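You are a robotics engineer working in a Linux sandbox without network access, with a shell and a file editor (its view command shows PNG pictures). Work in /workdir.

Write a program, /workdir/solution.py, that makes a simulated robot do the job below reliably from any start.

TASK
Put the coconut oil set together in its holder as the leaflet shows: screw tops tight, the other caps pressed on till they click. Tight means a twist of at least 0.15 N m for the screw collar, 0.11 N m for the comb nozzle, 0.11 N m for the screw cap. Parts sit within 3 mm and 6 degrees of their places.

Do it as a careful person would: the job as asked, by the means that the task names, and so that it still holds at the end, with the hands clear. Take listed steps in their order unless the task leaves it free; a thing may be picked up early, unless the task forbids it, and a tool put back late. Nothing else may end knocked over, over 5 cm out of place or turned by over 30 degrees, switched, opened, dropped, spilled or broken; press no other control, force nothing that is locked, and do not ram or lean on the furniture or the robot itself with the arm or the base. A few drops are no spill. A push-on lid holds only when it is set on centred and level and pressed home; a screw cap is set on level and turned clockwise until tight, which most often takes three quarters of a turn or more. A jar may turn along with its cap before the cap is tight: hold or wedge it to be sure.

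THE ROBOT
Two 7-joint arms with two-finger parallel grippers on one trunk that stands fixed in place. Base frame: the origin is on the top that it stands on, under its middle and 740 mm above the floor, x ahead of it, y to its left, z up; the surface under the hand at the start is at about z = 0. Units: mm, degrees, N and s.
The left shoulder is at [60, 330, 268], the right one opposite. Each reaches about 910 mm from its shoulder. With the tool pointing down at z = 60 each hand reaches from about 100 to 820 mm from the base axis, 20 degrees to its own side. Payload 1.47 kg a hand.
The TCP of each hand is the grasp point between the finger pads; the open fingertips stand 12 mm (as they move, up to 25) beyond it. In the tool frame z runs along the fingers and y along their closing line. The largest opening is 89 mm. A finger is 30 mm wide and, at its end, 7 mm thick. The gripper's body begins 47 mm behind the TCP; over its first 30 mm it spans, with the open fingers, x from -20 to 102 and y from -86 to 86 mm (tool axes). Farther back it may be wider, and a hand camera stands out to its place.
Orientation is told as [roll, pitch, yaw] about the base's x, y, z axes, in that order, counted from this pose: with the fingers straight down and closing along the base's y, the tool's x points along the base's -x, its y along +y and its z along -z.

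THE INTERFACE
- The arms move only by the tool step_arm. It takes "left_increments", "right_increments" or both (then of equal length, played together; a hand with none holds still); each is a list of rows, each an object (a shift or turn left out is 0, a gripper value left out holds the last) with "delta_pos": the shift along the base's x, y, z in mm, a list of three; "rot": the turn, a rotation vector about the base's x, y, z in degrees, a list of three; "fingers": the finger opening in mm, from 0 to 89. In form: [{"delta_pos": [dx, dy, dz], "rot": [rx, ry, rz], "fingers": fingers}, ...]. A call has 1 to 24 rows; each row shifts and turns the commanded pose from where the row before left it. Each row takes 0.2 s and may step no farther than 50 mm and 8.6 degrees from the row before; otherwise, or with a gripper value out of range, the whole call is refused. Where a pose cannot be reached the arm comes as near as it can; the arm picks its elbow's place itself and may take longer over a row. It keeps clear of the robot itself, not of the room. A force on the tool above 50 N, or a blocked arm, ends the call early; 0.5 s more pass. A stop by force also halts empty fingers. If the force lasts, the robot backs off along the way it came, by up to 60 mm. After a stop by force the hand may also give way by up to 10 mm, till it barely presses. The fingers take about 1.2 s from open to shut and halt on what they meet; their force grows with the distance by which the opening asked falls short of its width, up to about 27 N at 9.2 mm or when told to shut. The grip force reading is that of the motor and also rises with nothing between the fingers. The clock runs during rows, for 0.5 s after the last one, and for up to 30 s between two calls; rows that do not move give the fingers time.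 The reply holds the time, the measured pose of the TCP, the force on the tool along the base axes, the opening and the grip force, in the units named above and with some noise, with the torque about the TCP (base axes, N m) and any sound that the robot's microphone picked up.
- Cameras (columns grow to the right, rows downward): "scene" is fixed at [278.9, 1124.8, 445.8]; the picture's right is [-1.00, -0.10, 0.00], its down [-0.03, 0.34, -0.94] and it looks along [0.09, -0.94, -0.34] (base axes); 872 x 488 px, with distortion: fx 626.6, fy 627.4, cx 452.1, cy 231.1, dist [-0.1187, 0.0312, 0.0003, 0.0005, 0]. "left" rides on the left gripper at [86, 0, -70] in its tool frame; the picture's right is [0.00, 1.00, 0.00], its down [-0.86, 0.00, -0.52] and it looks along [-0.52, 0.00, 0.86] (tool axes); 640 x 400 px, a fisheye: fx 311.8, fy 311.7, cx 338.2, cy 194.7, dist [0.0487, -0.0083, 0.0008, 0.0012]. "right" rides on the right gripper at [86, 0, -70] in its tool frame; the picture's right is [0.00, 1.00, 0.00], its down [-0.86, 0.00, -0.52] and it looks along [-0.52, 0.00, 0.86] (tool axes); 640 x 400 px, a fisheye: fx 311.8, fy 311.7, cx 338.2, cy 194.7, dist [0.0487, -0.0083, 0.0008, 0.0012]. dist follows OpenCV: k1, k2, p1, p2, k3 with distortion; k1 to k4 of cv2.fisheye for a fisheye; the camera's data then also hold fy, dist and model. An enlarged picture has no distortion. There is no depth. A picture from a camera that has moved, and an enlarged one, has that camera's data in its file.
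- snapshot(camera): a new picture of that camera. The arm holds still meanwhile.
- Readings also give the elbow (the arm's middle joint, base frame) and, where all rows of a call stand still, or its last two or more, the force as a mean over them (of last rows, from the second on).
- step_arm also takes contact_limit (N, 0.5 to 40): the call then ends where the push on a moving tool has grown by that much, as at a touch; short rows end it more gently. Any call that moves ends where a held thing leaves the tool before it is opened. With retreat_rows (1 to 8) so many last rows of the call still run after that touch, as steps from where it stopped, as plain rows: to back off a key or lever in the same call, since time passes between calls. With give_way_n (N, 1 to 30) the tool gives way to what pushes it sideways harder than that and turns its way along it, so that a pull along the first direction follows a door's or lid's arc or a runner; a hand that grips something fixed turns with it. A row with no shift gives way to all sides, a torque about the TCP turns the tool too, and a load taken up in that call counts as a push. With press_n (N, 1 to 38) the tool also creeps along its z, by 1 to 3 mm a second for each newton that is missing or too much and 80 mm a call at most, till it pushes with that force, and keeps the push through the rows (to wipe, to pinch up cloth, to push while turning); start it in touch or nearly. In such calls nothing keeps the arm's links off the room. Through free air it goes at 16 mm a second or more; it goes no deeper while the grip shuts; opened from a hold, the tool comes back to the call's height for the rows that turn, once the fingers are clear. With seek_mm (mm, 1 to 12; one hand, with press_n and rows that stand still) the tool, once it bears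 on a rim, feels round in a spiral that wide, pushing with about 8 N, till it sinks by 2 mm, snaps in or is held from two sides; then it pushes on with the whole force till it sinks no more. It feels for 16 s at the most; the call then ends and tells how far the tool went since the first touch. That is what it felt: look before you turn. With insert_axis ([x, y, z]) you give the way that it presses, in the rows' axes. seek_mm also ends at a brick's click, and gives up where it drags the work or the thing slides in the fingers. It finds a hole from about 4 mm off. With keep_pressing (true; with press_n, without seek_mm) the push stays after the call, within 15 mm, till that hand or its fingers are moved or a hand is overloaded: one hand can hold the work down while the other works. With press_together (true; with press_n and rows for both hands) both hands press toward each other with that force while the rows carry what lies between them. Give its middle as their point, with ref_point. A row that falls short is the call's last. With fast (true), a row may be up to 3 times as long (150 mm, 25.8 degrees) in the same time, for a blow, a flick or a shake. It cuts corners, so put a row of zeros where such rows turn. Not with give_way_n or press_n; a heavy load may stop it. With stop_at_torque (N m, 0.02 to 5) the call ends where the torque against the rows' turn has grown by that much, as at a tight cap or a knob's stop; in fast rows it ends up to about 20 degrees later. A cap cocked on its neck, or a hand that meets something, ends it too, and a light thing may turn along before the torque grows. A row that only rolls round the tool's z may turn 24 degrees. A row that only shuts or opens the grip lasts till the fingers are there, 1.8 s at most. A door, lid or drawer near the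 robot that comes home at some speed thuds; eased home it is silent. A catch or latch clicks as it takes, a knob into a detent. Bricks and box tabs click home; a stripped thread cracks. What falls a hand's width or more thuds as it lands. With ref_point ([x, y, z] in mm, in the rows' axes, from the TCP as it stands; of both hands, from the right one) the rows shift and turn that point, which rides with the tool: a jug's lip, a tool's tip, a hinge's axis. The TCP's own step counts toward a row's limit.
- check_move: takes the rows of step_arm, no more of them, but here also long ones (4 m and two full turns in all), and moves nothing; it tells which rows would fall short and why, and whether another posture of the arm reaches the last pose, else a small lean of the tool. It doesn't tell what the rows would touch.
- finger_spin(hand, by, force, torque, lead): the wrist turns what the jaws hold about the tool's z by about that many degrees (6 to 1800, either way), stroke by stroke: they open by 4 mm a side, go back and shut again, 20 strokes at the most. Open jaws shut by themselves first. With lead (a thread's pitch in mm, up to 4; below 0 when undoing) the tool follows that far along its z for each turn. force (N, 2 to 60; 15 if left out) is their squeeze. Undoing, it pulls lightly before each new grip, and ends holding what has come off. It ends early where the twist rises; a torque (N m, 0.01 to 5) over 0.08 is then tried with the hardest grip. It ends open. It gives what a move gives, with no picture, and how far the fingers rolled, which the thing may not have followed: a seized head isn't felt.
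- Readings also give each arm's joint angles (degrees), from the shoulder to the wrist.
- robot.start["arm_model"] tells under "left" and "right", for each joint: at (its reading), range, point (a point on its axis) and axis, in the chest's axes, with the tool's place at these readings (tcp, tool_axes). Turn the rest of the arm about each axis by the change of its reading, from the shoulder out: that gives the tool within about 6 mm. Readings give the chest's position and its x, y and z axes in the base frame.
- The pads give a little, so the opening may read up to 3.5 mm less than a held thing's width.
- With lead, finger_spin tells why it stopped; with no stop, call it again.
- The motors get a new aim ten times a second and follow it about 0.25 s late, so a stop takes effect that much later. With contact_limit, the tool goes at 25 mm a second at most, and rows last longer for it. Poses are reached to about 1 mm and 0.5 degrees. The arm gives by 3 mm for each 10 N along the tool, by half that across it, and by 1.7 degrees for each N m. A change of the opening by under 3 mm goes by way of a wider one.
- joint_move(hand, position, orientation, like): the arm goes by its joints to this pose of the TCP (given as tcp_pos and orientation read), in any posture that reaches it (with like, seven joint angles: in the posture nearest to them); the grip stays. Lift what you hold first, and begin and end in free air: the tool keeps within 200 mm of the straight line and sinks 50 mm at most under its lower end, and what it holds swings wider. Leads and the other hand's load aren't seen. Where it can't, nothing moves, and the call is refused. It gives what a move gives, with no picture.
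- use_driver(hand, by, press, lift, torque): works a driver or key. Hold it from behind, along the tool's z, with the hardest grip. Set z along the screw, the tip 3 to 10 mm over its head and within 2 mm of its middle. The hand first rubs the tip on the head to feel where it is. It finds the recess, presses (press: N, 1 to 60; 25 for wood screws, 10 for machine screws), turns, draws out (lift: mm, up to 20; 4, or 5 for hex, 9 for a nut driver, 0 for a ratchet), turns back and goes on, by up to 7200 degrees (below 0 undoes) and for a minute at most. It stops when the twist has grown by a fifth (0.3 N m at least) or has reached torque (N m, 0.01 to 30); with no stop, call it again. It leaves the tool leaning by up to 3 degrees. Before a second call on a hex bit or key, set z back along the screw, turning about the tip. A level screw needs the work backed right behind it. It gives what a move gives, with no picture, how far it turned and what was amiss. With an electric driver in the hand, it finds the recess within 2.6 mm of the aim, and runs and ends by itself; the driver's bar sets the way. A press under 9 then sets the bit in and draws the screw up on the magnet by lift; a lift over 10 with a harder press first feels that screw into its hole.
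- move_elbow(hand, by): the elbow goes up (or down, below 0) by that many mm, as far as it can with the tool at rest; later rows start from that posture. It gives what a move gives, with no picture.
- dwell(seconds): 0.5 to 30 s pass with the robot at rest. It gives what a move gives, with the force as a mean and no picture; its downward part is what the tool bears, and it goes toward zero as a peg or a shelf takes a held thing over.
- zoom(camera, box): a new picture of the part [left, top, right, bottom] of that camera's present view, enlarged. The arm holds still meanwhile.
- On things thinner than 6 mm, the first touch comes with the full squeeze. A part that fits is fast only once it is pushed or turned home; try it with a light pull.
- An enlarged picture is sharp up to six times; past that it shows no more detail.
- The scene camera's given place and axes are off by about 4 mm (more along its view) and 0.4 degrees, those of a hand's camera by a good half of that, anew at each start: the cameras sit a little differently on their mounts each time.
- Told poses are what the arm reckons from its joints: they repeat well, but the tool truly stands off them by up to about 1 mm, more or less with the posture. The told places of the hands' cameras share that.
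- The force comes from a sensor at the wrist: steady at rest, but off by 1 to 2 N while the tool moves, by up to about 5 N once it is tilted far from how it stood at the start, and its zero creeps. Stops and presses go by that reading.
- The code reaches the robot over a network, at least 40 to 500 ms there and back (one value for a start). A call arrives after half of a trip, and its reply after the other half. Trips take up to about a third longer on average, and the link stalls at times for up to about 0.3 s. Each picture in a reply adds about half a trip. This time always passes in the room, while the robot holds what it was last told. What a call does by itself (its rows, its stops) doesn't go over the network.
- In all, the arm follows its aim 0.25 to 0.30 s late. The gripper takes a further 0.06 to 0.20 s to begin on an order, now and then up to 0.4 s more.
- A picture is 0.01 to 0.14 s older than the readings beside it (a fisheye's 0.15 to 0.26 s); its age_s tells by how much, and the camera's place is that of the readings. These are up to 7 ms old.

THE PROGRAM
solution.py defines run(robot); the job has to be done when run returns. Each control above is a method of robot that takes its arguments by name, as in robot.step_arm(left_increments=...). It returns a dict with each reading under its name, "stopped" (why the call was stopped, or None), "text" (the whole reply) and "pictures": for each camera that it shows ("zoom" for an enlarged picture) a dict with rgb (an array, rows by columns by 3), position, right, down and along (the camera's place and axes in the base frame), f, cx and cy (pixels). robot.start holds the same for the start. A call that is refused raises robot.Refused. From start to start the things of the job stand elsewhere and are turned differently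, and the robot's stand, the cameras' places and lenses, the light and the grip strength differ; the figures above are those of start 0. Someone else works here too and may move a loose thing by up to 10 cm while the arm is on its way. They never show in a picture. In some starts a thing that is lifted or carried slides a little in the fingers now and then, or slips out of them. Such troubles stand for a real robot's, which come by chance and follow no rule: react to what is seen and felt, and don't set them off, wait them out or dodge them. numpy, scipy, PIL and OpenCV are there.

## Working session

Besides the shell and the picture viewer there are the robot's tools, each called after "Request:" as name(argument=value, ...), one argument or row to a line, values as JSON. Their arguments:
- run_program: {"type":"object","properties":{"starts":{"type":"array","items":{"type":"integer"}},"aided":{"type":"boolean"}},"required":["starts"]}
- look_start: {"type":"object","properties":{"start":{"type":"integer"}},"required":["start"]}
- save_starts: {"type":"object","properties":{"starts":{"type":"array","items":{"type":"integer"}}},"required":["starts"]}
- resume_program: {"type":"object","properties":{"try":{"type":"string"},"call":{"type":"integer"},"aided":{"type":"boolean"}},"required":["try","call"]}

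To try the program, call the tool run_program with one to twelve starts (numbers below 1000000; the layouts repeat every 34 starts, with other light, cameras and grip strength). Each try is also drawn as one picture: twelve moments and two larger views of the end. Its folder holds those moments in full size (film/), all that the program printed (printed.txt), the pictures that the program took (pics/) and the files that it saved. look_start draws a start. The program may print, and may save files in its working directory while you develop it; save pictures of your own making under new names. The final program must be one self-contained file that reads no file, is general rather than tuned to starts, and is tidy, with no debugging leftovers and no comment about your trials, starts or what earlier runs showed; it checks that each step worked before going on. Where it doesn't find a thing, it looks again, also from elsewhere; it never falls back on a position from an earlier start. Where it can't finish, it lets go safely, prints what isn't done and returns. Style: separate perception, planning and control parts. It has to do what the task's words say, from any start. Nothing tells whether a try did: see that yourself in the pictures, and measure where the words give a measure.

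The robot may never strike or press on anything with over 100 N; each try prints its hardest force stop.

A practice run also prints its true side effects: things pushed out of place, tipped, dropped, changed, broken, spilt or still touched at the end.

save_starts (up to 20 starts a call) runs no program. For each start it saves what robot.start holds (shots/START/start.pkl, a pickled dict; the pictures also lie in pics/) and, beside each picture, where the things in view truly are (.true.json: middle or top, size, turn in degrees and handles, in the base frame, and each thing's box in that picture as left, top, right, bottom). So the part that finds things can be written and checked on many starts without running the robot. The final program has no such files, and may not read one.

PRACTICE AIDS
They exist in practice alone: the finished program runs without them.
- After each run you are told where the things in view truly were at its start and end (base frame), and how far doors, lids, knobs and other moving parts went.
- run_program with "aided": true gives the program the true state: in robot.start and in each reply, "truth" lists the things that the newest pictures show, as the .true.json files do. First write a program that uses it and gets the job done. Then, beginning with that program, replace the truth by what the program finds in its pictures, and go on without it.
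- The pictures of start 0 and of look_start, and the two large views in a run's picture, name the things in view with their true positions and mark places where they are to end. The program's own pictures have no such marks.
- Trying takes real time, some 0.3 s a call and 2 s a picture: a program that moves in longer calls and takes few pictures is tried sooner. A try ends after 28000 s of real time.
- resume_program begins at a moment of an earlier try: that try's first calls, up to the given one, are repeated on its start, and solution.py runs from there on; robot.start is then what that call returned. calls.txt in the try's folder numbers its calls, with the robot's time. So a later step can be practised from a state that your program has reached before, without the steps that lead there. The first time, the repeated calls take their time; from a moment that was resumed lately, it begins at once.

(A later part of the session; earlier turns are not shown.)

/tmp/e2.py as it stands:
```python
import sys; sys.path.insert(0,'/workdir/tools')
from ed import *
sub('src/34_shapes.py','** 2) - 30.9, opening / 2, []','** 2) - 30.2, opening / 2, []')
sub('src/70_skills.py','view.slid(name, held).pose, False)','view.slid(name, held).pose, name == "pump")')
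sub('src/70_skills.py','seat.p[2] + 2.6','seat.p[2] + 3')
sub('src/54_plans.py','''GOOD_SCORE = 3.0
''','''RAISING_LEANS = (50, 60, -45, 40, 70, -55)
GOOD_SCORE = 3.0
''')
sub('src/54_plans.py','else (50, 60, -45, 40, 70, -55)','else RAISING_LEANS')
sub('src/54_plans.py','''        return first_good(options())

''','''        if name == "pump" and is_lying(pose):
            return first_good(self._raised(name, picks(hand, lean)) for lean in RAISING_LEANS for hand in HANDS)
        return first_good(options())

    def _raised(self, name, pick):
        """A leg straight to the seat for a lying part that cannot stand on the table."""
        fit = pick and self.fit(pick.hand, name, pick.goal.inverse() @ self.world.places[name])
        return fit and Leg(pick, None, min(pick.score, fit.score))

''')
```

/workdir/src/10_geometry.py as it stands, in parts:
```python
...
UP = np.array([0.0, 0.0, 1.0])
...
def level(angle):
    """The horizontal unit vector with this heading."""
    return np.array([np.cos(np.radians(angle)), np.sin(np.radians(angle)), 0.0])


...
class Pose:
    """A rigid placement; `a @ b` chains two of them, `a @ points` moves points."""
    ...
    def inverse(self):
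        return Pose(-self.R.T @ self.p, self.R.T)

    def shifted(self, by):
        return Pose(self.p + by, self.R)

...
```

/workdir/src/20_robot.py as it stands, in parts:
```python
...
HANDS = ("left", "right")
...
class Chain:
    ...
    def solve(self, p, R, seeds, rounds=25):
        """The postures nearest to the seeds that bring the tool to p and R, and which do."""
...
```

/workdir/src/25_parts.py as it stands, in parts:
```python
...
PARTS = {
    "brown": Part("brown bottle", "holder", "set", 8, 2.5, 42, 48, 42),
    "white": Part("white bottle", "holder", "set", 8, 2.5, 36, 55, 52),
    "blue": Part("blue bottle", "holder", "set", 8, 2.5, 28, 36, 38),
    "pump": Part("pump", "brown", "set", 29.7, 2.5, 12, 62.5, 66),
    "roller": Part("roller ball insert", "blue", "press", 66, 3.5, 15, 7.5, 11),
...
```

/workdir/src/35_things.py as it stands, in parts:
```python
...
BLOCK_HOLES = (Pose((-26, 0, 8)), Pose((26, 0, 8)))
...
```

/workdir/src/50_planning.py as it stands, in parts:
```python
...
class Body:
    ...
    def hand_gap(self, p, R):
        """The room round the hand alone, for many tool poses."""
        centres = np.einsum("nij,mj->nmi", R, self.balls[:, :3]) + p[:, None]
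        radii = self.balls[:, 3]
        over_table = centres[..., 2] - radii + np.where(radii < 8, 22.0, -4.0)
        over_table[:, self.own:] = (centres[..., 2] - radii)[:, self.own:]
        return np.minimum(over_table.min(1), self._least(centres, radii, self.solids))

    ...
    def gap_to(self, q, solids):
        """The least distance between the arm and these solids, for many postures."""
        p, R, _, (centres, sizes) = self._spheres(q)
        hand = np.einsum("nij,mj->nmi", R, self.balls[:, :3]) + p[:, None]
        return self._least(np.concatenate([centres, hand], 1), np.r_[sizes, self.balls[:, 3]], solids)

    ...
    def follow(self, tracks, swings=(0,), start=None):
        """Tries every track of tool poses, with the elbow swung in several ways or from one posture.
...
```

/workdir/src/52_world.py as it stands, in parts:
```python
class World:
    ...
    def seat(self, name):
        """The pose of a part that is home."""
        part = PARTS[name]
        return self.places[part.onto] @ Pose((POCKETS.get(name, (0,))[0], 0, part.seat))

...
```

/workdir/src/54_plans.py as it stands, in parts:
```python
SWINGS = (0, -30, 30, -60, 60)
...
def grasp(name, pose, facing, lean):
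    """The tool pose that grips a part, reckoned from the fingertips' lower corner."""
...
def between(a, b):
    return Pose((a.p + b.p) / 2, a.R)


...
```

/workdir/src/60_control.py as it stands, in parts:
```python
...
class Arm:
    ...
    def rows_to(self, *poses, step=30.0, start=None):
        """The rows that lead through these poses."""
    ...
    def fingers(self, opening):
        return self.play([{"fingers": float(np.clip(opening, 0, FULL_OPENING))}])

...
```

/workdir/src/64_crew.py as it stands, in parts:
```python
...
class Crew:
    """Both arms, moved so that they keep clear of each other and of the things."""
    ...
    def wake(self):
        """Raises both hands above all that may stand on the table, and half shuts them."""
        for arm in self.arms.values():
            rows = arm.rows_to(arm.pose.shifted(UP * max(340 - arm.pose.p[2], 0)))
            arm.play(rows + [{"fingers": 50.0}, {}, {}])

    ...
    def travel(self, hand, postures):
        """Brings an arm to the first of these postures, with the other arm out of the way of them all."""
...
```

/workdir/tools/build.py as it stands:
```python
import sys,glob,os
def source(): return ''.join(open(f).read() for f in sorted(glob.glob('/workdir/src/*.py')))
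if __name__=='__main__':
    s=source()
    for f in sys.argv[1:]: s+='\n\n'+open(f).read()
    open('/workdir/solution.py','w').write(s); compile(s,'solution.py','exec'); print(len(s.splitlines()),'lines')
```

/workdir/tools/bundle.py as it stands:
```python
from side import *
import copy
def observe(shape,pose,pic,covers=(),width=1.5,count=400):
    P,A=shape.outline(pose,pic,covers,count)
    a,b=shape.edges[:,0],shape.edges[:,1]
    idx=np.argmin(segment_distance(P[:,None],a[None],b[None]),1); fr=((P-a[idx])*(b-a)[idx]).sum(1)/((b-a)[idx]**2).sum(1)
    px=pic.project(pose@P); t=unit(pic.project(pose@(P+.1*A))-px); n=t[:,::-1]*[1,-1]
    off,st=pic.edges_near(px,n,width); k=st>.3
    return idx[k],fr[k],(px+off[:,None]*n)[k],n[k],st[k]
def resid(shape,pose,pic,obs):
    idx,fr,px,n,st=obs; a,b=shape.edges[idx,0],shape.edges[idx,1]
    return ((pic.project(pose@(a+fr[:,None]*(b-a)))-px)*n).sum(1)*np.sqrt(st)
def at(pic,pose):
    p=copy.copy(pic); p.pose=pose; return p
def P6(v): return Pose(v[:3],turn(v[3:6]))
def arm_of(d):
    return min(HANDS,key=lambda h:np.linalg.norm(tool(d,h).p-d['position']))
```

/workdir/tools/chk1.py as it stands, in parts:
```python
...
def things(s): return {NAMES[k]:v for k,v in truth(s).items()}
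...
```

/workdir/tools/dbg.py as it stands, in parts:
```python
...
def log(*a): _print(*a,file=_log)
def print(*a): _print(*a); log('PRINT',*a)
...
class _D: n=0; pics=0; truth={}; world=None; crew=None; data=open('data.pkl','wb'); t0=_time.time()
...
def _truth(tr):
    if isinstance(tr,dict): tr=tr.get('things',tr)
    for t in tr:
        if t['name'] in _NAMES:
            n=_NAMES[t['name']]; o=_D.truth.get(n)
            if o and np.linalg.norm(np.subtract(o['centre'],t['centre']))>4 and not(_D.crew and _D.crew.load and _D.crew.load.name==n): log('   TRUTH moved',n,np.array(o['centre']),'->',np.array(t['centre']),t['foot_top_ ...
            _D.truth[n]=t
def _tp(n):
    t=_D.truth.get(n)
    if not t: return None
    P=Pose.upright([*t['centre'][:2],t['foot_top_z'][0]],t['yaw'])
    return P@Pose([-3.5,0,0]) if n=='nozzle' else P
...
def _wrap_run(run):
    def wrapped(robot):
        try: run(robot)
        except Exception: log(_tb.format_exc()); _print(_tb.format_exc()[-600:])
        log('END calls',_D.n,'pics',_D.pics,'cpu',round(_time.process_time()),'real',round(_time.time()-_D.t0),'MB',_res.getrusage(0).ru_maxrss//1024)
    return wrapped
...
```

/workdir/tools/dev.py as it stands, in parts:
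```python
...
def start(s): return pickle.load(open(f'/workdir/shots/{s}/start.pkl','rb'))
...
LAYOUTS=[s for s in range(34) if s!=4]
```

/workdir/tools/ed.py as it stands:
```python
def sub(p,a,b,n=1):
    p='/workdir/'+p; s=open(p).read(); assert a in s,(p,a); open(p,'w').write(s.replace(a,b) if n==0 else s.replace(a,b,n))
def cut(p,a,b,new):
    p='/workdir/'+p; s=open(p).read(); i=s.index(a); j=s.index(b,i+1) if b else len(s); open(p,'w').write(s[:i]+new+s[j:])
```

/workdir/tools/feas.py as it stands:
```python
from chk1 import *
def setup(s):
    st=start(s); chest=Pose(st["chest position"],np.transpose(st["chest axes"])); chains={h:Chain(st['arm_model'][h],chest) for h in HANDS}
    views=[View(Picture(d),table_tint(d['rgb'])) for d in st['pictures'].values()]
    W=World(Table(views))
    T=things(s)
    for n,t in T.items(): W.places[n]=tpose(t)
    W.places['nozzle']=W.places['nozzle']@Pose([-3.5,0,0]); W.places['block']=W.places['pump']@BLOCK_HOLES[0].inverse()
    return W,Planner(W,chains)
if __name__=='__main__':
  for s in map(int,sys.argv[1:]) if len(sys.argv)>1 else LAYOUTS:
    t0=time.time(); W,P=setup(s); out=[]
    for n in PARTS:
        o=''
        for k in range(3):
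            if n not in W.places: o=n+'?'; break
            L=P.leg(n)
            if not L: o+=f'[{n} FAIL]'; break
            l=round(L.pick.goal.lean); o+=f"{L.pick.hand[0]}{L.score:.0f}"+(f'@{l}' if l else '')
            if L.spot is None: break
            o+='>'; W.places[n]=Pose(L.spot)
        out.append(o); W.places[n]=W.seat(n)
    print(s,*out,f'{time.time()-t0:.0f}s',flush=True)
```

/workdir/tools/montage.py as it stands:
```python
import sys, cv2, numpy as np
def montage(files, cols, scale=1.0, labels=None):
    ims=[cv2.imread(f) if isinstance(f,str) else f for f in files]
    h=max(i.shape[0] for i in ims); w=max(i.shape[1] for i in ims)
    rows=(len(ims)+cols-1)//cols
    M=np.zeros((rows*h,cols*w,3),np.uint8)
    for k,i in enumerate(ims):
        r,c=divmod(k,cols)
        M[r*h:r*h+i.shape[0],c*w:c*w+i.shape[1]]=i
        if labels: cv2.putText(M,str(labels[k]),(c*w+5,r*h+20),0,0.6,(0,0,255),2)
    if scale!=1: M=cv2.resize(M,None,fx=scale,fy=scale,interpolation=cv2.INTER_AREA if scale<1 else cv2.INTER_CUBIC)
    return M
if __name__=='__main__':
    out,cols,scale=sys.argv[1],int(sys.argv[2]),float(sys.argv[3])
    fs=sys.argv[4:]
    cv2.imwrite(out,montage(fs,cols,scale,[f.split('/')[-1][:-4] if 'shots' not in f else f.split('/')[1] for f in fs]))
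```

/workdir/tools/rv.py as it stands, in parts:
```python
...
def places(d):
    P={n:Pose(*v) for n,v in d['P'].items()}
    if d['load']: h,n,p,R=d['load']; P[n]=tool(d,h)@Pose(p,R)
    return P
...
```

Request:
run_program(
  starts=[1,7,8,9,10,11,12,13],
  aided=true,
)

```text
start 1: the program ran to its end; ended at 638 s after 380 calls; force stops 0; side effects: none; picture: runs/025_start1/film.png
truly, at the start (base frame, mm): marble bottle holder middle [332.0, 265.0, 16.0], turned -132.0 degrees; brown square bottle middle [239.0, 327.0, 44.0], turned -131.0 degrees; white square bottle middle [438.0, 474.0, 49.0], turned -132.0 degrees; blue square bottle middle [435.0, 210.0, 36.0], turned 42.0 degrees; pump middle [231.0, 40.0, 50.0], turned -135.0 degrees; screw collar middle [339.0, -52.0, 10.0], turned -80.0 degrees; pump button middle [363.0, 52.0, 8.0], turned 126.0 degrees; pump hood middle [53.0, 138.0, 17.0], turned -73.0 degrees; comb nozzle middle [572.0, 382.0, 36.0], turned 86.0 degrees; tip cap middle [375.0, 153.0, 8.0], turned 160.0 degrees; roller ball insert middle [175.0, 181.0, 10.0], turned 73.0 degrees; screw cap middle [328.0, 112.0, 15.0], turned -77.0 degrees; leaflet middle [645.0, 92.0, 133.0], turned -135.0 degrees
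truly, at the end (base frame, mm): marble bottle holder middle [328.0, 267.0, 16.0], turned -130.0 degrees; brown square bottle middle [381.0, 330.0, 52.0], turned -130.0 degrees; white square bottle middle [329.0, 267.0, 57.0], turned -130.0 degrees; blue square bottle middle [278.0, 207.0, 44.0], turned 49.0 degrees; pump middle [381.0, 329.0, 79.0], turned -70.0 degrees; screw collar middle [381.0, 330.0, 95.0], turned 109.0 degrees; pump button middle [381.0, 329.0, 122.0], turned -168.0 degrees; pump hood middle [380.0, 330.0, 116.0], turned -78.0 degrees; comb nozzle middle [327.0, 270.0, 131.0], turned 121.0 degrees; tip cap middle [329.0, 267.0, 165.0], turned 174.0 degrees; roller ball insert middle [278.0, 207.0, 84.0], turned -43.0 degrees; screw cap middle [278.0, 207.0, 83.0], turned 70.0 degrees
brown bottle: it stands too high
brown bottle: it came down on a rim
pump hood: it stands too high
The set is put together.

start 7: the program ran to its end; ended at 672 s after 377 calls; force stops 0; side effects: none; picture: runs/025_start7/film.png
truly, at the start (base frame, mm): marble bottle holder middle [314.0, 294.0, 16.0], turned 133.0 degrees; brown square bottle middle [450.0, 139.0, 44.0], turned -173.0 degrees; white square bottle middle [722.0, 401.0, 49.0], turned 115.0 degrees; blue square bottle middle [326.0, 451.0, 36.0], turned -60.0 degrees; pump middle [231.0, 40.0, 50.0], turned -135.0 degrees; screw collar middle [-20.0, 96.0, 10.0], turned -171.0 degrees; pump button middle [370.0, 102.0, 8.0], turned 137.0 degrees; pump hood middle [302.0, 150.0, 17.0], turned 164.0 degrees; comb nozzle middle [540.0, 254.0, 36.0], turned 129.0 degrees; tip cap middle [496.0, 197.0, 8.0], turned -85.0 degrees; roller ball insert middle [239.0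, 167.0, 10.0], turned 137.0 degrees; screw cap middle [183.0, 201.0, 15.0], turned 37.0 degrees; leaflet middle [621.0, 81.0, 133.0], turned -137.0 degrees
truly, at the end (base frame, mm): marble bottle holder middle [313.0, 294.0, 16.0], turned 133.0 degrees; brown square bottle middle [368.0, 234.0, 52.0], turned 132.0 degrees; white square bottle middle [313.0, 294.0, 57.0], turned 42.0 degrees; blue square bottle middle [260.0, 351.0, 44.0], turned -49.0 degrees; pump middle [368.0, 234.0, 79.0], turned -94.0 degrees; screw collar middle [368.0, 234.0, 95.0], turned -56.0 degrees; pump button middle [368.0, 234.0, 122.0], turned 149.0 degrees; pump hood middle [368.0, 234.0, 117.0], turned 166.0 degrees; comb nozzle middle [316.0, 292.0, 131.0], turned -26.0 degrees; tip cap middle [313.0, 294.0, 165.0], turned -157.0 degrees; screw cap middle [260.0, 351.0, 83.0], turned 172.0 degrees; leaflet middle [621.0, 81.0, 133.0], turned -137.0 degrees
screw cap: it came down on a rim
tip cap: it is not where it was
The set is put together.

start 8: the program ran to its end; ended at 477 s after 313 calls; force stops 0; side effects: none; picture: runs/025_start8/film.png
truly, at the start (base frame, mm): marble bottle holder middle [376.0, 136.0, 16.0], turned -43.0 degrees; brown square bottle middle [455.0, 251.0, 44.0], turned 75.0 degrees; white square bottle middle [350.0, 319.0, 49.0], turned 145.0 degrees; blue square bottle middle [452.0, 380.0, 36.0], turned 92.0 degrees; pump middle [231.0, 40.0, 50.0], turned -135.0 degrees; screw collar middle [216.0, 137.0, 10.0], turned 117.0 degrees; pump button middle [108.0, 156.0, 8.0], turned 166.0 degrees; pump hood middle [181.0, -78.0, 17.0], turned -43.0 degrees; comb nozzle middle [219.0, 401.0, 36.0], turned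 -123.0 degrees; tip cap middle [308.0, 352.0, 8.0], turned 132.0 degrees; roller ball insert middle [434.0, 177.0, 10.0], turned -72.0 degrees; screw cap middle [326.0, 2.0, 15.0], turned -101.0 degrees; leaflet middle [572.0, -6.0, 133.0], turned -135.0 degrees
truly, at the end (base frame, mm): marble bottle holder middle [376.0, 136.0, 16.0], turned -43.0 degrees; brown square bottle middle [317.0, 192.0, 52.0], turned 47.0 degrees; white square bottle middle [376.0, 136.0, 57.0], turned 136.0 degrees; blue square bottle middle [433.0, 82.0, 44.0], turned 46.0 degrees; pump middle [317.0, 191.0, 79.0], turned -103.0 degrees; screw collar middle [317.0, 192.0, 95.0], turned -127.0 degrees; pump button middle [317.0, 191.0, 122.0], turned -174.0 degrees; pump hood middle [317.0, 192.0, 117.0], turned -26.0 degrees; comb nozzle middle [377.0, 132.0, 131.0], turned -69.0 degrees; tip cap middle [376.0, 136.0, 165.0], turned 108.0 degrees; screw cap middle [433.0, 82.0, 83.0], turned 54.0 degrees; leaflet middle [572.0, -6.0, 133.0], turned -135.0 degrees
comb nozzle: the left hand was stopped on its way
The set is put together.

start 9: the program ran to its end; ended at 632 s after 373 calls; force stops 0; side effects: none; picture: runs/025_start9/film.png
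truly, at the start (base frame, mm): marble bottle holder middle [336.0, 317.0, 16.0], turned 131.0 degrees; brown square bottle middle [593.0, 534.0, 44.0], turned -171.0 degrees; white square bottle middle [638.0, 351.0, 49.0], turned -66.0 degrees; blue square bottle middle [295.0, 201.0, 36.0], turned 112.0 degrees; pump middle [231.0, 40.0, 50.0], turned -135.0 degrees; screw collar middle [111.0, 48.0, 10.0], turned -100.0 degrees; pump button middle [280.0, 130.0, 8.0], turned 58.0 degrees; pump hood middle [95.0, -95.0, 17.0], turned 164.0 degrees; comb nozzle middle [249.0, 286.0, 36.0], turned -53.0 degrees; tip cap middle [439.0, 163.0, 8.0], turned -165.0 degrees; roller ball insert middle [354.0, 16.0, 10.0], turned -114.0 degrees; screw cap middle [294.0, -40.0, 15.0], turned 2.0 degrees; leaflet middle [642.0, 61.0, 133.0], turned -133.0 degrees
truly, at the end (base frame, mm): marble bottle holder middle [334.0, 316.0, 16.0], turned 130.0 degrees; brown square bottle middle [386.0, 253.0, 52.0], turned 130.0 degrees; white square bottle middle [334.0, 315.0, 57.0], turned -141.0 degrees; blue square bottle middle [284.0, 376.0, 44.0], turned 130.0 degrees; pump middle [386.0, 253.0, 79.0], turned 178.0 degrees; screw collar middle [386.0, 253.0, 95.0], turned -146.0 degrees; pump button middle [386.0, 253.0, 122.0], turned 66.0 degrees; pump hood middle [386.0, 253.0, 117.0], turned -162.0 degrees; comb nozzle middle [337.0, 316.0, 131.0], turned 19.0 degrees; tip cap middle [334.0, 315.0, 165.0], turned -145.0 degrees; screw cap middle [284.0, 376.0, 83.0], turned -41.0 degrees
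screw cap: it came down on a rim
screw cap: it came down on a rim
screw collar: it came down on a rim
screw collar: it came down on a rim
pump hood: it came down on a rim
The set is put together.

start 10: the program ran to its end; ended at 509 s after 326 calls; force stops 0; side effects: none; picture: runs/025_start10/film.png
truly, at the start (base frame, mm): marble bottle holder middle [317.0, 382.0, 16.0], turned 99.0 degrees; brown square bottle middle [541.0, 335.0, 44.0], turned -138.0 degrees; white square bottle middle [750.0, 299.0, 49.0], turned -131.0 degrees; blue square bottle middle [495.0, 418.0, 36.0], turned 106.0 degrees; pump middle [231.0, 40.0, 50.0], turned -135.0 degrees; screw collar middle [285.0, 109.0, 10.0], turned -143.0 degrees; pump button middle [193.0, 113.0, 8.0], turned 88.0 degrees; pump hood middle [322.0, -59.0, 17.0], turned -39.0 degrees; comb nozzle middle [326.0, 154.0, 36.0], turned -12.0 degrees; tip cap middle [438.0, 235.0, 8.0], turned 8.0 degrees; roller ball insert middle [232.0, 209.0, 10.0], turned -46.0 degrees; screw cap middle [149.0, 90.0, 15.0], turned 87.0 degrees; leaflet middle [553.0, 81.0, 133.0], turned -146.0 degrees
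truly, at the end (base frame, mm): marble bottle holder middle [317.0, 382.0, 16.0], turned 99.0 degrees; brown square bottle middle [330.0, 300.0, 52.0], turned -171.0 degrees; white square bottle middle [317.0, 382.0, 57.0], turned -82.0 degrees; blue square bottle middle [305.0, 459.0, 44.0], turned -172.0 degrees; screw collar middle [330.0, 300.0, 95.0], turned -12.0 degrees; pump hood middle [330.0, 300.0, 117.0], turned 40.0 degrees; comb nozzle middle [314.0, 383.0, 131.0], turned 159.0 degrees; tip cap middle [317.0, 382.0, 165.0], turned 37.0 degrees; screw cap middle [305.0, 459.0, 83.0], turned -97.0 degrees
the left arm finds no way
screw cap: it came down on a rim
comb nozzle: it came down on a rim
The set is put together.

start 11: the program ran to its end; ended at 346 s after 221 calls; force stops 0; side effects: none; picture: runs/025_start11/film.png
truly, at the start (base frame, mm): marble bottle holder middle [361.0, 361.0, 16.0], turned -54.0 degrees; brown square bottle middle [302.0, 234.0, 44.0], turned -80.0 degrees; white square bottle middle [523.0, 372.0, 49.0], turned 84.0 degrees; blue square bottle middle [477.0, 425.0, 36.0], turned -96.0 degrees; pump middle [231.0, 40.0, 50.0], turned -135.0 degrees; screw collar middle [436.0, 126.0, 10.0], turned -37.0 degrees; pump button middle [278.0, -10.0, 8.0], turned 84.0 degrees; pump hood middle [138.0, 207.0, 17.0], turned -15.0 degrees; comb nozzle middle [297.0, 126.0, 36.0], turned -83.0 degrees; tip cap middle [683.0, 367.0, 8.0], turned 175.0 degrees; roller ball insert middle [195.0, 243.0, 10.0], turned 93.0 degrees; screw cap middle [86.0, 87.0, 15.0], turned -145.0 degrees; leaflet middle [539.0, -20.0, 133.0], turned -140.0 degrees
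truly, at the end (base frame, mm): marble bottle holder middle [361.0, 361.0, 16.0], turned -54.0 degrees; brown square bottle middle [313.0, 428.0, 52.0], turned -54.0 degrees; white square bottle middle [362.0, 361.0, 57.0], turned 36.0 degrees; blue square bottle middle [408.0, 298.0, 44.0], turned -144.0 degrees; pump middle [314.0, 428.0, 80.0], turned -54.0 degrees; screw collar middle [436.0, 126.0, 10.0], turned -37.0 degrees; pump button middle [278.0, -10.0, 8.0], turned 84.0 degrees; pump hood middle [138.0, 207.0, 17.0], turned -15.0 degrees; comb nozzle middle [297.0, 126.0, 36.0], turned -83.0 degrees; tip cap middle [683.0, 367.0, 8.0], turned 175.0 degrees; roller ball insert middle [408.0, 298.0, 84.0], turned -170.0 degrees; screw cap middle [458.0, 554.0, 12.0], turned -64.0 degrees
white bottle: it slipped out of the fingers
blue bottle: it has slid in the fingers
screw cap: it has slid in the fingers
screw cap: it slipped out of the fingers
screw cap: no arm can get at it
screw cap: no arm can get at it
screw cap: no arm can get at it
screw cap: no arm can get at it
screw cap: no arm can get at it
screw cap: no arm can get at it
Not done: screw cap, screw collar, comb nozzle, tip cap, pump button, pump hood

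start 12: the program ran to its end; ended at 484 s after 314 calls; force stops 0; side effects: none; picture: runs/025_start12/film.png
truly, at the start (base frame, mm): marble bottle holder middle [286.0, -300.0, 16.0], turned 123.0 degrees; brown square bottle middle [349.0, -186.0, 44.0], turned -48.0 degrees; white square bottle middle [132.0, -152.0, 49.0], turned -7.0 degrees; blue square bottle middle [407.0, -46.0, 36.0], turned -138.0 degrees; pump middle [526.0, -335.0, 50.0], turned -45.0 degrees; screw collar middle [466.0, -406.0, 10.0], turned 38.0 degrees; pump button middle [572.0, -213.0, 8.0], turned 56.0 degrees; pump hood middle [394.0, -262.0, 17.0], turned 41.0 degrees; comb nozzle middle [249.0, -69.0, 36.0], turned -126.0 degrees; tip cap middle [164.0, 82.0, 8.0], turned 88.0 degrees; roller ball insert middle [673.0, -495.0, 10.0], turned -128.0 degrees; screw cap middle [679.0, -372.0, 15.0], turned 169.0 degrees; leaflet middle [597.0, -24.0, 133.0], turned -43.0 degrees
truly, at the end (base frame, mm): marble bottle holder middle [285.0, -299.0, 16.0], turned 123.0 degrees; brown square bottle middle [329.0, -367.0, 52.0], turned -57.0 degrees; white square bottle middle [284.0, -299.0, 57.0], turned -58.0 degrees; blue square bottle middle [242.0, -234.0, 44.0], turned -148.0 degrees; pump middle [329.0, -367.0, 79.0], turned -58.0 degrees; screw collar middle [329.0, -367.0, 95.0], turned 145.0 degrees; pump button middle [329.0, -367.0, 122.0], turned 148.0 degrees; pump hood middle [329.0, -367.0, 117.0], turned 19.0 degrees; comb nozzle middle [288.0, -300.0, 131.0], turned -23.0 degrees; tip cap middle [284.0, -299.0, 165.0], turned 109.0 degrees; roller ball insert middle [242.0, -234.0, 84.0], turned -82.0 degrees; screw cap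 middle [242.0, -234.0, 83.0], turned -37.0 degrees; leaflet middle [597.0, -24.0, 133.0], turned -43.0 degrees
The set is put together.

start 13: the program ran to its end; ended at 263 s after 159 calls; force stops 0; side effects: none; picture: runs/025_start13/film.png
truly, at the start (base frame, mm): marble bottle holder middle [236.0, 202.0, 16.0], turned 21.0 degrees; brown square bottle middle [404.0, 331.0, 44.0], turned 143.0 degrees; white square bottle middle [626.0, 150.0, 49.0], turned 48.0 degrees; blue square bottle middle [514.0, 216.0, 36.0], turned 34.0 degrees; pump middle [160.0, -31.0, 50.0], turned -135.0 degrees; screw collar middle [287.0, -15.0, 10.0], turned -49.0 degrees; pump button middle [123.0, -169.0, 8.0], turned 101.0 degrees; pump hood middle [23.0, 170.0, 17.0], turned 41.0 degrees; comb nozzle middle [311.0, 438.0, 36.0], turned -50.0 degrees; tip cap middle [384.0, 175.0, 8.0], turned 97.0 degrees; roller ball insert middle [373.0, 123.0, 10.0], turned 75.0 degrees; leaflet middle [459.0, -57.0, 133.0], turned -134.0 degrees
truly, at the end (base frame, mm): marble bottle holder middle [236.0, 202.0, 16.0], turned 21.0 degrees; brown square bottle middle [160.0, 174.0, 52.0], turned 111.0 degrees; white square bottle middle [237.0, 202.0, 57.0], turned -69.0 degrees; blue square bottle middle [310.0, 229.0, 44.0], turned 20.0 degrees; pump middle [160.0, 174.0, 80.0], turned -144.0 degrees; screw collar middle [287.0, -15.0, 10.0], turned -49.0 degrees; pump button middle [123.0, -169.0, 8.0], turned 101.0 degrees; pump hood middle [23.0, 170.0, 17.0], turned 41.0 degrees; comb nozzle middle [311.0, 438.0, 36.0], turned -50.0 degrees; tip cap middle [384.0, 175.0, 8.0], turned 97.0 degrees; roller ball insert middle [310.0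, 229.0, 84.0], turned 79.0 degrees; screw cap middle [47.0, 65.0, 15.0], turned -140.0 degrees; leaflet middle [459.0, -57.0, 133.0], turned -134.0 degrees
screw cap: no arm can get at it
screw cap: no arm can get at it
screw cap: no arm can get at it
screw cap: no arm can get at it
screw cap: no arm can get at it
screw cap: no arm can get at it
screw cap: no arm can get at it
screw cap: no arm can get at it
screw cap: no arm can get at it
screw cap: no arm can get at it
Not done: screw cap, screw collar, comb nozzle, tip cap, pump button, pump hood
```

```bash
cd /workdir && grep -ln "30.9" src/* && sed -i "s#src/34_shapes.py#$(grep -l '30\.9' src/*)#" /tmp/e2.py && python3 /tmp/e2.py && python3 tools/build.py tools/dbg.py && cat tools/plan.py
```

```text
src/35_things.py
2459 lines
from fake import *
ims=[]
for s in map(int,sys.argv[1:]):
    R,C=crew_for(s); W=C.world; im=np.full((520,520,3),255,np.uint8); f=lambda p:(int(260-p[1]/4),int(300-p[0]/4))
    c=W.table.cells; cv2.polylines(im,[np.array([f(c[0,0]),f(c[0,-1]),f(c[-1,-1]),f(c[-1,0])])],True,(0,0,0))
    for n,P in W.places.items():
        cv2.fillConvexPoly(im,cv2.convexHull(np.array([f(p) for p in P@SHAPES[n].corners])),(200,160,100)); cv2.putText(im,n[:3],f(P.p),0,.35,(0,0,200))
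    for p,r in (((0,10),52),((60,330),49),((60,-330),49),((-80,10),38)): cv2.circle(im,f(p),r//4,(0,0,0),-1)
    cv2.putText(im,str(s),(5,20),0,.7,(0,0,0)); ims.append(im)
cv2.imwrite('view/a.png',np.vstack([np.hstack(ims[i:i+3]) for i in range(0,len(ims),3)]))
```

View /workdir/runs/025_start13/film.png

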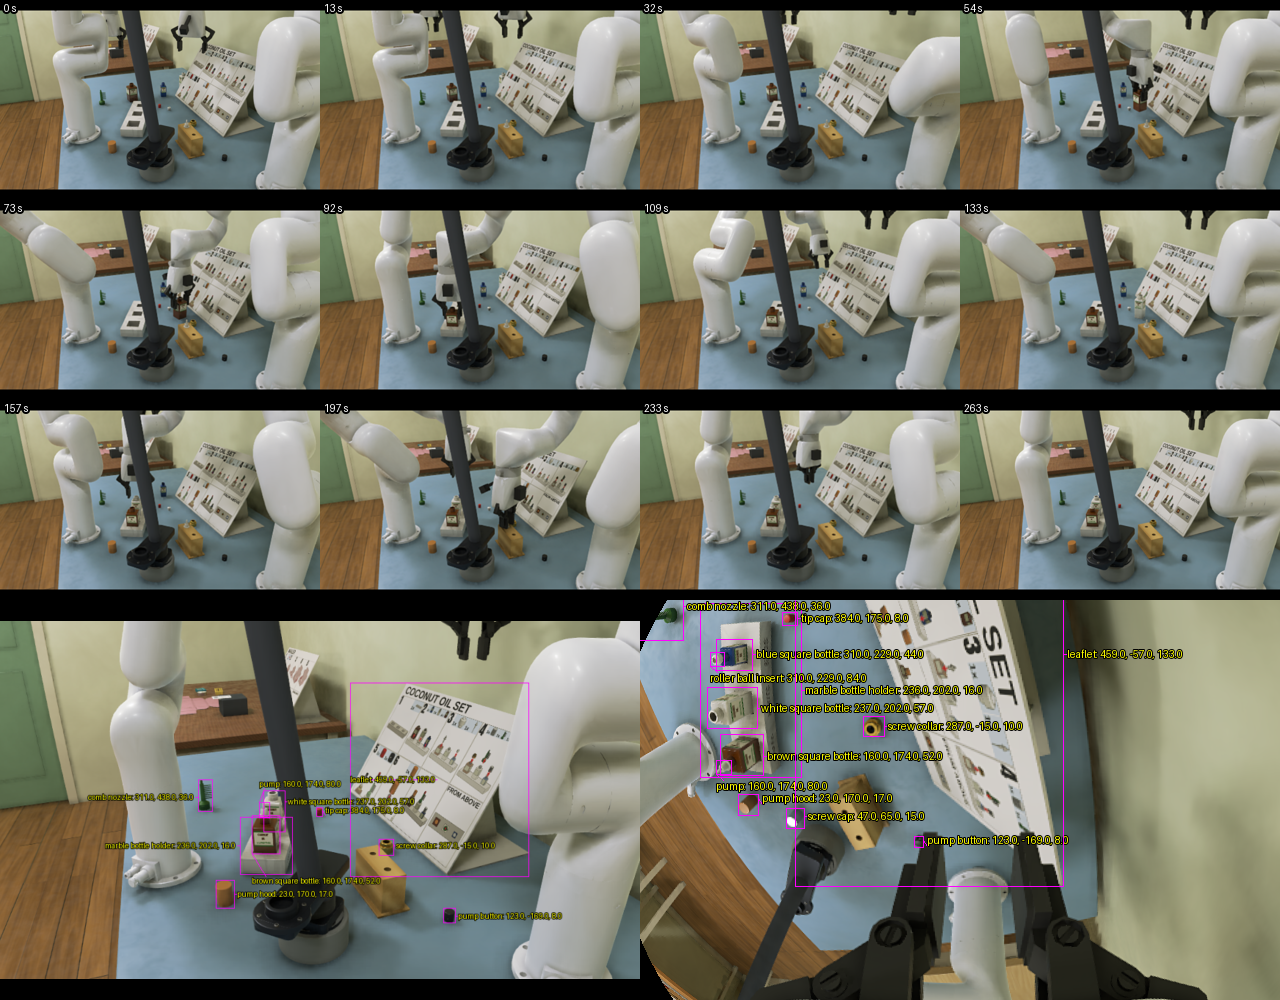

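```bash
cd /workdir && cat tools/chk1.py tools/dev.py | head -70; cat > /tmp/h.py <<'E'
import sys; sys.path.insert(0,'/workdir/tools')
from chk1 import *
for s in LAYOUTS:
    T=things(s); out=[n for n in (*PARTS,'holder','leaflet') if n not in T]
    near=[]
    for n,t in T.items():
        p=np.array(t['centre'][:2])
        for lab,c,r in (('mast',(0,10),52),('L',(60,330),49),('R',(60,-330),49)):
            d=np.linalg.norm(p-c)-r
            if d<70: near.append(f'{n}@{lab}{d:.0f}{p.astype(int).tolist()}')
    print(s,'hidden',out,*near)
E
python3 /tmp/h.py
```

```text
from bundle import *
import json
from PIL import Image
def startpic(run,c):
    d=json.load(open(f'runs/{run}/pics/000_{c}.json')); d['rgb']=np.array(Image.open(f'runs/{run}/pics/000_{c}.png')); return d
NAMES={'marble bottle holder':'holder','brown square bottle':'brown','white square bottle':'white','blue square bottle':'blue','pump':'pump','screw collar':'collar','pump button':'button','pump hood':'hood','comb nozzle':'nozzle','tip cap':'tip','roller ball insert':'roller','screw cap':'cap','leaflet':'leaflet'}
def calib(s,h):
    st=start(s); T=Pose.from_reading(st[h+'_tcp_pos'],st[h+'_orientation']); pic=Picture(st['pictures'][h]); pic=at(pic,T.inverse()@pic.pose); w=st[h+'_opening']
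    f=Fitter(finger_shape(w),[(pic,[(knuckle_shape(w),Pose())])]).find(Pose(),[5,5,5,0,0,0],1,[3,3,3,.25,.25,.25])
    return f
def things(s): return {NAMES[k]:v for k,v in truth(s).items()}
def tpose(t): return Pose.upright([*t['centre'][:2],t['foot_top_z'][0]],t['yaw'])
if __name__=='__main__':
    M=pickle.load(open('tools/mounts2.pkl','rb'))
    for s,h in((0,'left'),(9,'left'),(12,'right'),(20,'right')):
        f=calib(s,h); st=start(s); T=Pose.from_reading(st[h+'_tcp_pos'],st[h+'_orientation']); m=T.inverse()@Picture(st['pictures'][h]).pose
        e=f.pose.inverse()@m@(m@P6(M[s])).inverse(); print(s,round(f.support,2),f.count,e@[0,0,30],e@[0,0,100],turn_vector(e.R))
    ims=[];labs=[]
    for run,s in(('010_start1',1),('012_start9',9),('013_start3',3)):
        D=load(run); E=calib(s,'left').pose.inverse(); TT=things(s)
        for tag,d in D.items():
            n,k=(tag.split()+[''])[:2]
            if k not in('hover','inhand'): continue
            T=tool(d); pic=Picture(d); pic=at(pic,T@E@T.inverse()@pic.pose); w=d['state']['left_opening']; cov=[(finger_shape(w),T),(knuckle_shape(w),T)]
            P=tpose(TT[n]) if n in TT else Pose([T.p[0],T.p[1],0])
            if k=='inhand': P=Pose([T.p[0],T.p[1],P.p[2]+130],P.R)
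            t0=time.time()
            f=Fitter(SHAPES[n],[(pic,cov)],T.R).find(P,[4,4 if k=='hover' else 1,0 if k=='hover' else 2,0,0,0],.7,[4,4,2,0,0,2*(n in POCKETS)])
            print(tag,(f.pose.p-P.p)@T.R,round(f.support,2),f.count,round(time.time()-t0,2)); ims.append(draw(pic,[(SHAPES[n],f.pose)],cov,count=200)); labs.append(tag)
    cv2.imwrite('view/m1.png',montage(ims[:12],4,.75,labs[:12])); cv2.imwrite('view/m2.png',montage(ims[12:],4,.75,labs[12:]))
def lab(d):
    h=arm_of(d); T=tool(d,h); pic=Picture(d,T@Pose(*d['mount'])); w=d['state'][h+'_opening']
    return T,pic,[(finger_shape(w),T),(knuckle_shape(w),T)],{n:Pose(*v) for n,v in d['P'].items()}
import sys,glob,pickle,json,time
sys.path.insert(0,'/workdir/tools')
from montage import montage
for _f in sorted(glob.glob('/workdir/src/*.py')): exec(compile(open(_f).read(),_f,'exec'),globals())
np.set_printoptions(precision=2,suppress=True,linewidth=160)
def start(s): return pickle.load(open(f'/workdir/shots/{s}/start.pkl','rb'))
def truth(s):
    T={}
    for c in ('scene','left','right'):
        for t in json.load(open(f'/workdir/shots/{s}/pics/000_{c}.true.json'))['things']: T[t['name']]=t
    return T
LAYOUTS=[s for s in range(34) if s!=4]
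0 hidden []
1 hidden []
2 hidden []
3 hidden [] button@mast50[92, -34] cap@mast58[109, 24]
5 hidden [] hood@L66[159, 271]
6 hidden [] nozzle@R59[148, -267]
7 hidden [] collar@mast36[-20, 96]
8 hidden []
9 hidden [] collar@mast65[111, 48]
10 hidden []
11 hidden [] cap@mast63[86, 87]
12 hidden []
13 hidden ['cap']
14 hidden []
15 hidden [] cap@mast40[-91, 24]
16 hidden [] collar@mast61[-49, 112]
17 hidden [] button@mast57[100, 53] hood@mast52[-11, 113]
18 hidden []
19 hidden [] nozzle@mast66[116, -11]
20 hidden [] brown@mast69[104, 71] tip@mast55[100, -28]
21 hidden [] blue@mast61[90, 79]
22 hidden [] collar@mast62[114, 18]
23 hidden []
24 hidden []
25 hidden [] cap@R30[46, -408]
26 hidden []
27 hidden [] button@mast46[48, 95]
28 hidden [] tip@mast41[78, -40]
29 hidden [] button@mast60[95, 69]
30 hidden [] roller@mast44[23, -83]
31 hidden []
32 hidden [] blue@mast62[86, 85]
33 hidden []
```

```bash
cd /workdir && cat > /tmp/h2.py <<'E'
import sys; sys.path.insert(0,'/workdir/tools')
from feas import *
for s,n,xy in ((13,'cap',(47,65)),(25,'cap',None),(15,'cap',None)):
    W,P=setup(s)
    if xy: W.places[n]=Pose([*xy,0])
    for m in list(PARTS)[:list(PARTS).index(n)]: W.places[m]=W.seat(m)
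    pose=W.places[n]
    for hand in HANDS:
      for spare in (14,8):
        body=P.body(hand,PARTS[n].width+spare,[n])
        for lean in (0,15,30,45,60,70,80,-15,-30):
            row=[]
            for off,up in ((0,0),(10,0),(10,8)):
                goals=[grasp(n,pose,f,lean).shifted(-(np.sign(lean) or 1)*level(f)*off*max(0,1-abs(lean)/90)+UP*up) for f in range(0,360,10)]
                p=np.array([g.p for g in goals]);R=np.array([g.R for g in goals]); hg=body.hand_gap(p,R)
                o=body.follow([[g] for g in goals],SWINGS+(90,-90))
                row.append(f'hand {hg.max():.0f}@{hg.argmax()*10} arm '+(f'{o[0][0]:.0f}/{o[0][1]:.0f}@{o[0][2]*10}' if o else '-'))
            if any(not r.endswith('-') for r in row) or (hand=='left' and spare==8): print(s,hand,spare,lean,*row,sep=' | ')
E
python3 /tmp/h2.py
```

```text
13 | left | 8 | 0 | hand -19@80 arm - | hand -15@250 arm - | hand -8@260 arm -
13 | left | 8 | 15 | hand -14@250 arm - | hand -6@250 arm - | hand -6@250 arm -
13 | left | 8 | 30 | hand -9@230 arm - | hand -2@230 arm - | hand -2@230 arm -
13 | left | 8 | 45 | hand -9@230 arm - | hand -6@230 arm - | hand -4@230 arm -
13 | left | 8 | 60 | hand -12@200 arm - | hand -10@200 arm - | hand -9@200 arm -
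13 | left | 8 | 70 | hand -10@190 arm - | hand -9@190 arm - | hand -9@190 arm -
13 | left | 8 | 80 | hand -21@170 arm - | hand -21@170 arm - | hand -13@170 arm -
13 | left | 8 | -15 | hand -13@60 arm - | hand -5@60 arm - | hand -5@60 arm -
13 | left | 8 | -30 | hand -9@50 arm - | hand -6@60 arm - | hand -6@60 arm -
25 | left | 8 | 0 | hand -27@40 arm - | hand -22@30 arm - | hand -22@30 arm -
25 | left | 8 | 15 | hand -17@130 arm - | hand -13@20 arm - | hand -13@20 arm -
25 | left | 8 | 30 | hand -13@20 arm - | hand -10@20 arm - | hand -10@140 arm -
25 | left | 8 | 45 | hand -2@80 arm - | hand 2@80 arm - | hand 6@80 arm -
25 | left | 8 | 60 | hand 2@80 arm - | hand 4@80 arm - | hand 8@80 arm -
25 | left | 8 | 70 | hand 1@80 arm - | hand 1@70 arm - | hand 8@80 arm -
25 | left | 8 | 80 | hand -21@10 arm - | hand -21@10 arm - | hand -13@60 arm -
25 | left | 8 | -15 | hand -14@260 arm - | hand -6@260 arm - | hand -6@260 arm -
25 | left | 8 | -30 | hand -4@260 arm - | hand -0@260 arm - | hand 7@260 arm -
25 | right | 14 | 45 | hand -1@80 arm - | hand 3@80 arm - | hand 6@80 arm -18/6@80
25 | right | 14 | 60 | hand 3@80 arm -17/3@80 | hand 5@80 arm -14/5@80 | hand 9@80 arm -10/9@80
25 | right | 14 | 70 | hand 1@70 arm -16/1@90 | hand 1@70 arm -16/1@90 | hand 9@80 arm -9/9@80
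25 | right | 14 | -30 | hand -3@260 arm - | hand 0@260 arm -10/0@260 | hand 7@260 arm -3/7@260
25 | right | 8 | 45 | hand -2@80 arm - | hand 2@80 arm - | hand 6@80 arm -18/6@80
25 | right | 8 | 60 | hand 2@80 arm -18/2@80 | hand 4@80 arm -15/4@80 | hand 8@80 arm -11/8@80
25 | right | 8 | 70 | hand 1@80 arm -17/1@80 | hand 1@70 arm -16/1@90 | hand 8@80 arm -10/8@80
25 | right | 8 | -30 | hand -4@260 arm - | hand -0@260 arm - | hand 7@260 arm -4/7@260
15 | left | 14 | 60 | hand 5@350 arm -0/4@320 | hand 7@320 arm 3/7@320 | hand 2@320 arm -2/2@320
15 | left | 14 | 70 | hand 1@20 arm -3/1@290 | hand 1@20 arm -3/1@290 | hand 8@320 arm 4/8@320
15 | left | 8 | 0 | hand -41@20 arm - | hand -40@310 arm - | hand -37@20 arm -
15 | left | 8 | 15 | hand -37@310 arm - | hand -29@310 arm - | hand -29@310 arm -
15 | left | 8 | 30 | hand -23@280 arm - | hand -16@280 arm - | hand -16@280 arm -
15 | left | 8 | 45 | hand -7@280 arm - | hand -2@280 arm - | hand -8@300 arm -
15 | left | 8 | 60 | hand 5@350 arm -0/4@310 | hand 7@310 arm 3/7@310 | hand 1@320 arm -3/1@320
15 | left | 8 | 70 | hand 1@20 arm -3/1@290 | hand 1@20 arm -3/1@290 | hand 8@320 arm 3/8@320
15 | left | 8 | 80 | hand -21@0 arm - | hand -21@0 arm - | hand -13@60 arm -
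15 | left | 8 | -15 | hand -37@130 arm - | hand -29@130 arm - | hand -29@130 arm -
15 | left | 8 | -30 | hand -23@100 arm - | hand -16@100 arm - | hand -16@100 arm -
15 | right | 14 | 60 | hand 5@350 arm -9/2@10 | hand 7@320 arm -6/4@10 | hand 2@320 arm -25/2@330
15 | right | 14 | 70 | hand 1@20 arm -4/0@40 | hand 1@20 arm -3/1@40 | hand 8@320 arm -5/2@30
15 | right | 8 | 60 | hand 5@350 arm -9/2@10 | hand 7@310 arm -6/5@10 | hand 1@320 arm -26/1@330
15 | right | 8 | 70 | hand 1@20 arm -4/0@40 | hand 1@20 arm -3/1@40 | hand 8@320 arm -5/2@20
```

```bash
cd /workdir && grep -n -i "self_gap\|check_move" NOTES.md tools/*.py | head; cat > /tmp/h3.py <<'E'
import sys; sys.path.insert(0,'/workdir/tools')
import feas
from feas import *
import dev
for s,n,xy in ((13,'cap',(47,65)),):
    W,P=setup(s)
    for so in P.stand: so.pad=2
    if xy: W.places[n]=Pose([*xy,0])
    for m in list(PARTS)[:list(PARTS).index(n)]: W.places[m]=W.seat(m)
    pose=W.places[n]
    for hand in HANDS:
      for spare in (14,):
        body=P.body(hand,PARTS[n].width+spare,[n])
        for lean in (0,15,22,30,37,45,60,70,-15,-30):
            row=[]
            for off,up in ((0,0),(10,0),(10,8),(15,8)):
                goals=[grasp(n,pose,f,lean).shifted(-(np.sign(lean) or 1)*level(f)*off*max(0,1-abs(lean)/90)+UP*up) for f in range(0,360,10)]
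                p=np.array([g.p for g in goals]);R=np.array([g.R for g in goals]); hg=body.hand_gap(p,R)
                o=body.follow([[g] for g in goals],SWINGS+(90,-90))
                row.append(f'hand {hg.max():.0f}@{hg.argmax()*10} arm '+(f'{o[0][0]:.0f}/{o[0][1]:.0f}@{o[0][2]*10}' if o else '-'))
            if any(not r.endswith('-') for r in row): print(s,hand,spare,lean,*row,sep=' | ')
E
python3 /tmp/h3.py; ls runs | head -60
```

```text
13 | left | 14 | 0 | hand -9@80 arm - | hand -5@250 arm - | hand 2@260 arm -2/2@260 | hand 3@270 arm -1/3@260
13 | left | 14 | 22 | hand -1@230 arm - | hand 6@240 arm -6/6@230 | hand 6@240 arm -9/0@220 | hand 10@240 arm -6/4@220
13 | left | 14 | 30 | hand 3@230 arm -7/3@230 | hand 9@230 arm -1/9@230 | hand 8@230 arm -4/4@220 | hand 11@230 arm -3/6@220
13 | left | 14 | 37 | hand 2@230 arm -21/2@230 | hand 8@230 arm -7/4@220 | hand 8@230 arm -7/4@220 | hand 10@230 arm -4/7@220
13 | left | 14 | 70 | hand -1@190 arm - | hand 0@190 arm -5/0@190 | hand 1@190 arm -5/1@190 | hand 2@190 arm -4/2@190
13 | left | 14 | -15 | hand -3@60 arm - | hand 5@60 arm -8/5@60 | hand 5@60 arm - | hand 9@60 arm -9/2@50
13 | left | 14 | -30 | hand -2@60 arm - | hand 1@70 arm -8/1@70 | hand 1@70 arm -12/1@70 | hand 4@70 arm -9/4@70
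13 | right | 14 | 0 | hand -9@80 arm - | hand -5@250 arm - | hand 2@260 arm -15/2@260 | hand 3@270 arm -12/1@250
13 | right | 14 | 15 | hand -5@250 arm - | hand 4@250 arm -11/4@250 | hand 4@250 arm -11/1@240 | hand 8@250 arm -7/8@250
13 | right | 14 | 22 | hand -1@230 arm - | hand 6@240 arm -4/6@230 | hand 6@240 arm -4/6@230 | hand 10@240 arm -2/8@230
13 | right | 14 | 30 | hand 3@230 arm -8/3@230 | hand 9@230 arm -2/9@230 | hand 8@230 arm -2/8@230 | hand 11@230 arm 0/11@230
13 | right | 14 | 37 | hand 2@230 arm -8/2@230 | hand 8@230 arm -3/8@230 | hand 8@230 arm -3/8@230 | hand 10@230 arm -1/10@230
13 | right | 14 | 45 | hand -2@240 arm - | hand 3@240 arm -10/3@240 | hand 3@240 arm -10/3@240 | hand 5@240 arm -8/5@240
13 | right | 14 | 70 | hand -1@190 arm - | hand 0@190 arm -6/0@190 | hand 1@190 arm -5/1@190 | hand 2@190 arm -4/2@190
13 | right | 14 | -15 | hand -3@60 arm - | hand 5@60 arm 2/5@60 | hand 5@60 arm 2/5@60 | hand 9@60 arm 6/9@60
13 | right | 14 | -30 | hand -2@60 arm - | hand 1@70 arm -2/1@70 | hand 1@70 arm -2/1@70 | hand 4@70 arm 1/4@70
003_start1
004_start1
005_start1
006_start1
007_start20
008_start1
009_start1
010_start1
011_start1
012_start9
013_start3
014_start0
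014_start12
014_start20
014_start9
015_start0
015_start14
016_start0
017_start0
018_start0
019_start0
020_start0
021_start0
022_start0
022_start3
023_start0
023_start14
024_start0
024_start1
024_start2
024_start3
024_start5
024_start6
025_start1
025_start10
025_start11
025_start12
025_start13
025_start7
025_start8
025_start9
```

```bash
cd /workdir && cat tools/build.py && cat > tools/exp.py <<'E'
exec(open('/workdir/tools/dbg.py').read()) if False else None
E
cat tools/dbg.py > tools/exp.py && cat >> tools/exp.py <<'E'

def _run(robot):
    crew=Crew(robot); W,P=crew.world,crew.planner
    _truth(robot.start['truth'])
    for n in _D.truth: W.places[n]=_tp(n)
    W.places['block']=W.places['pump']@BLOCK_HOLES[0].inverse()
    crew.wake()
    for so in P.stand: so.pad=0
    pose=Pose([47,65,0]); n='cap'
    for hand,f,lean in (('right',230,30),('right',60,-15),('left',260,0)):
        body=P.body(hand,37,[n]); arm=crew.arms[hand]; arm.fingers(37)
        g=grasp(n,pose,f,lean).shifted(-(np.sign(lean) or 1)*level(f)*10*max(0,1-abs(lean)/90)+UP*6)
        hov=g.shifted(level(50)*45+UP*135)
        o=body.follow([[hov,between(hov,g),g]],SWINGS)
        if not o: log('none',hand,f,lean); continue
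        crew.travel(hand,o[0][3])
        for d in (30,12,6,0,-4,-8,-12,-16,-20,-30):
            goal=g.shifted(level(50)*d); mid=g.shifted(level(50)*max(d,10)+UP*40)
            r=robot.check_move(**{hand+'_increments':arm.rows_to(mid,goal,step=30)})
            q=arm.chain.solve(goal.p,goal.R,o[0][3][-1])[0]
            log(hand,f,lean,d,'gap',body.gap_to(q,P.stand).round(),r['text'][:420])
run=_wrap_run(_run)
E
python3 tools/build.py tools/exp.py
```

```text
import sys,glob,os
def source(): return ''.join(open(f).read() for f in sorted(glob.glob('/workdir/src/*.py')))
if __name__=='__main__':
    s=source()
    for f in sys.argv[1:]: s+='\n\n'+open(f).read()
    open('/workdir/solution.py','w').write(s); compile(s,'solution.py','exec'); print(len(s.splitlines()),'lines')
2481 lines
```

Request:
run_program(
  starts=[13],
  aided=true,
)

```text
start 13: the program ran to its end; ended at 34 s after 44 calls; force stops 0; side effects: none; picture: runs/026_start13/film.png
truly, at the start (base frame, mm): marble bottle holder middle [236.0, 202.0, 16.0], turned 21.0 degrees; brown square bottle middle [404.0, 331.0, 44.0], turned 143.0 degrees; white square bottle middle [626.0, 150.0, 49.0], turned 48.0 degrees; blue square bottle middle [514.0, 216.0, 36.0], turned 34.0 degrees; pump middle [160.0, -31.0, 50.0], turned -135.0 degrees; screw collar middle [287.0, -15.0, 10.0], turned -49.0 degrees; pump button middle [123.0, -169.0, 8.0], turned 101.0 degrees; pump hood middle [23.0, 170.0, 17.0], turned 41.0 degrees; comb nozzle middle [311.0, 438.0, 36.0], turned -50.0 degrees; tip cap middle [384.0, 175.0, 8.0], turned 97.0 degrees; roller ball insert middle [373.0, 123.0, 10.0], turned 75.0 degrees; leaflet middle [459.0, -57.0, 133.0], turned -134.0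 degrees
truly, at the end (base frame, mm): marble bottle holder middle [236.0, 202.0, 16.0], turned 21.0 degrees; brown square bottle middle [404.0, 331.0, 44.0], turned 143.0 degrees; white square bottle middle [626.0, 150.0, 49.0], turned 48.0 degrees; blue square bottle middle [514.0, 216.0, 36.0], turned 34.0 degrees; pump middle [160.0, -31.0, 50.0], turned -135.0 degrees; screw collar middle [287.0, -15.0, 10.0], turned -49.0 degrees; pump button middle [123.0, -169.0, 8.0], turned 101.0 degrees; pump hood middle [23.0, 170.0, 17.0], turned 41.0 degrees; comb nozzle middle [311.0, 438.0, 36.0], turned -50.0 degrees; tip cap middle [384.0, 175.0, 8.0], turned 97.0 degrees; roller ball insert middle [373.0, 123.0, 10.0], turned 75.0 degrees; screw cap middle [47.0, 65.0, 15.0], turned -140.0 degrees; leaflet middle [459.0, -57.0, 133.0], turned -134.0 degrees
```

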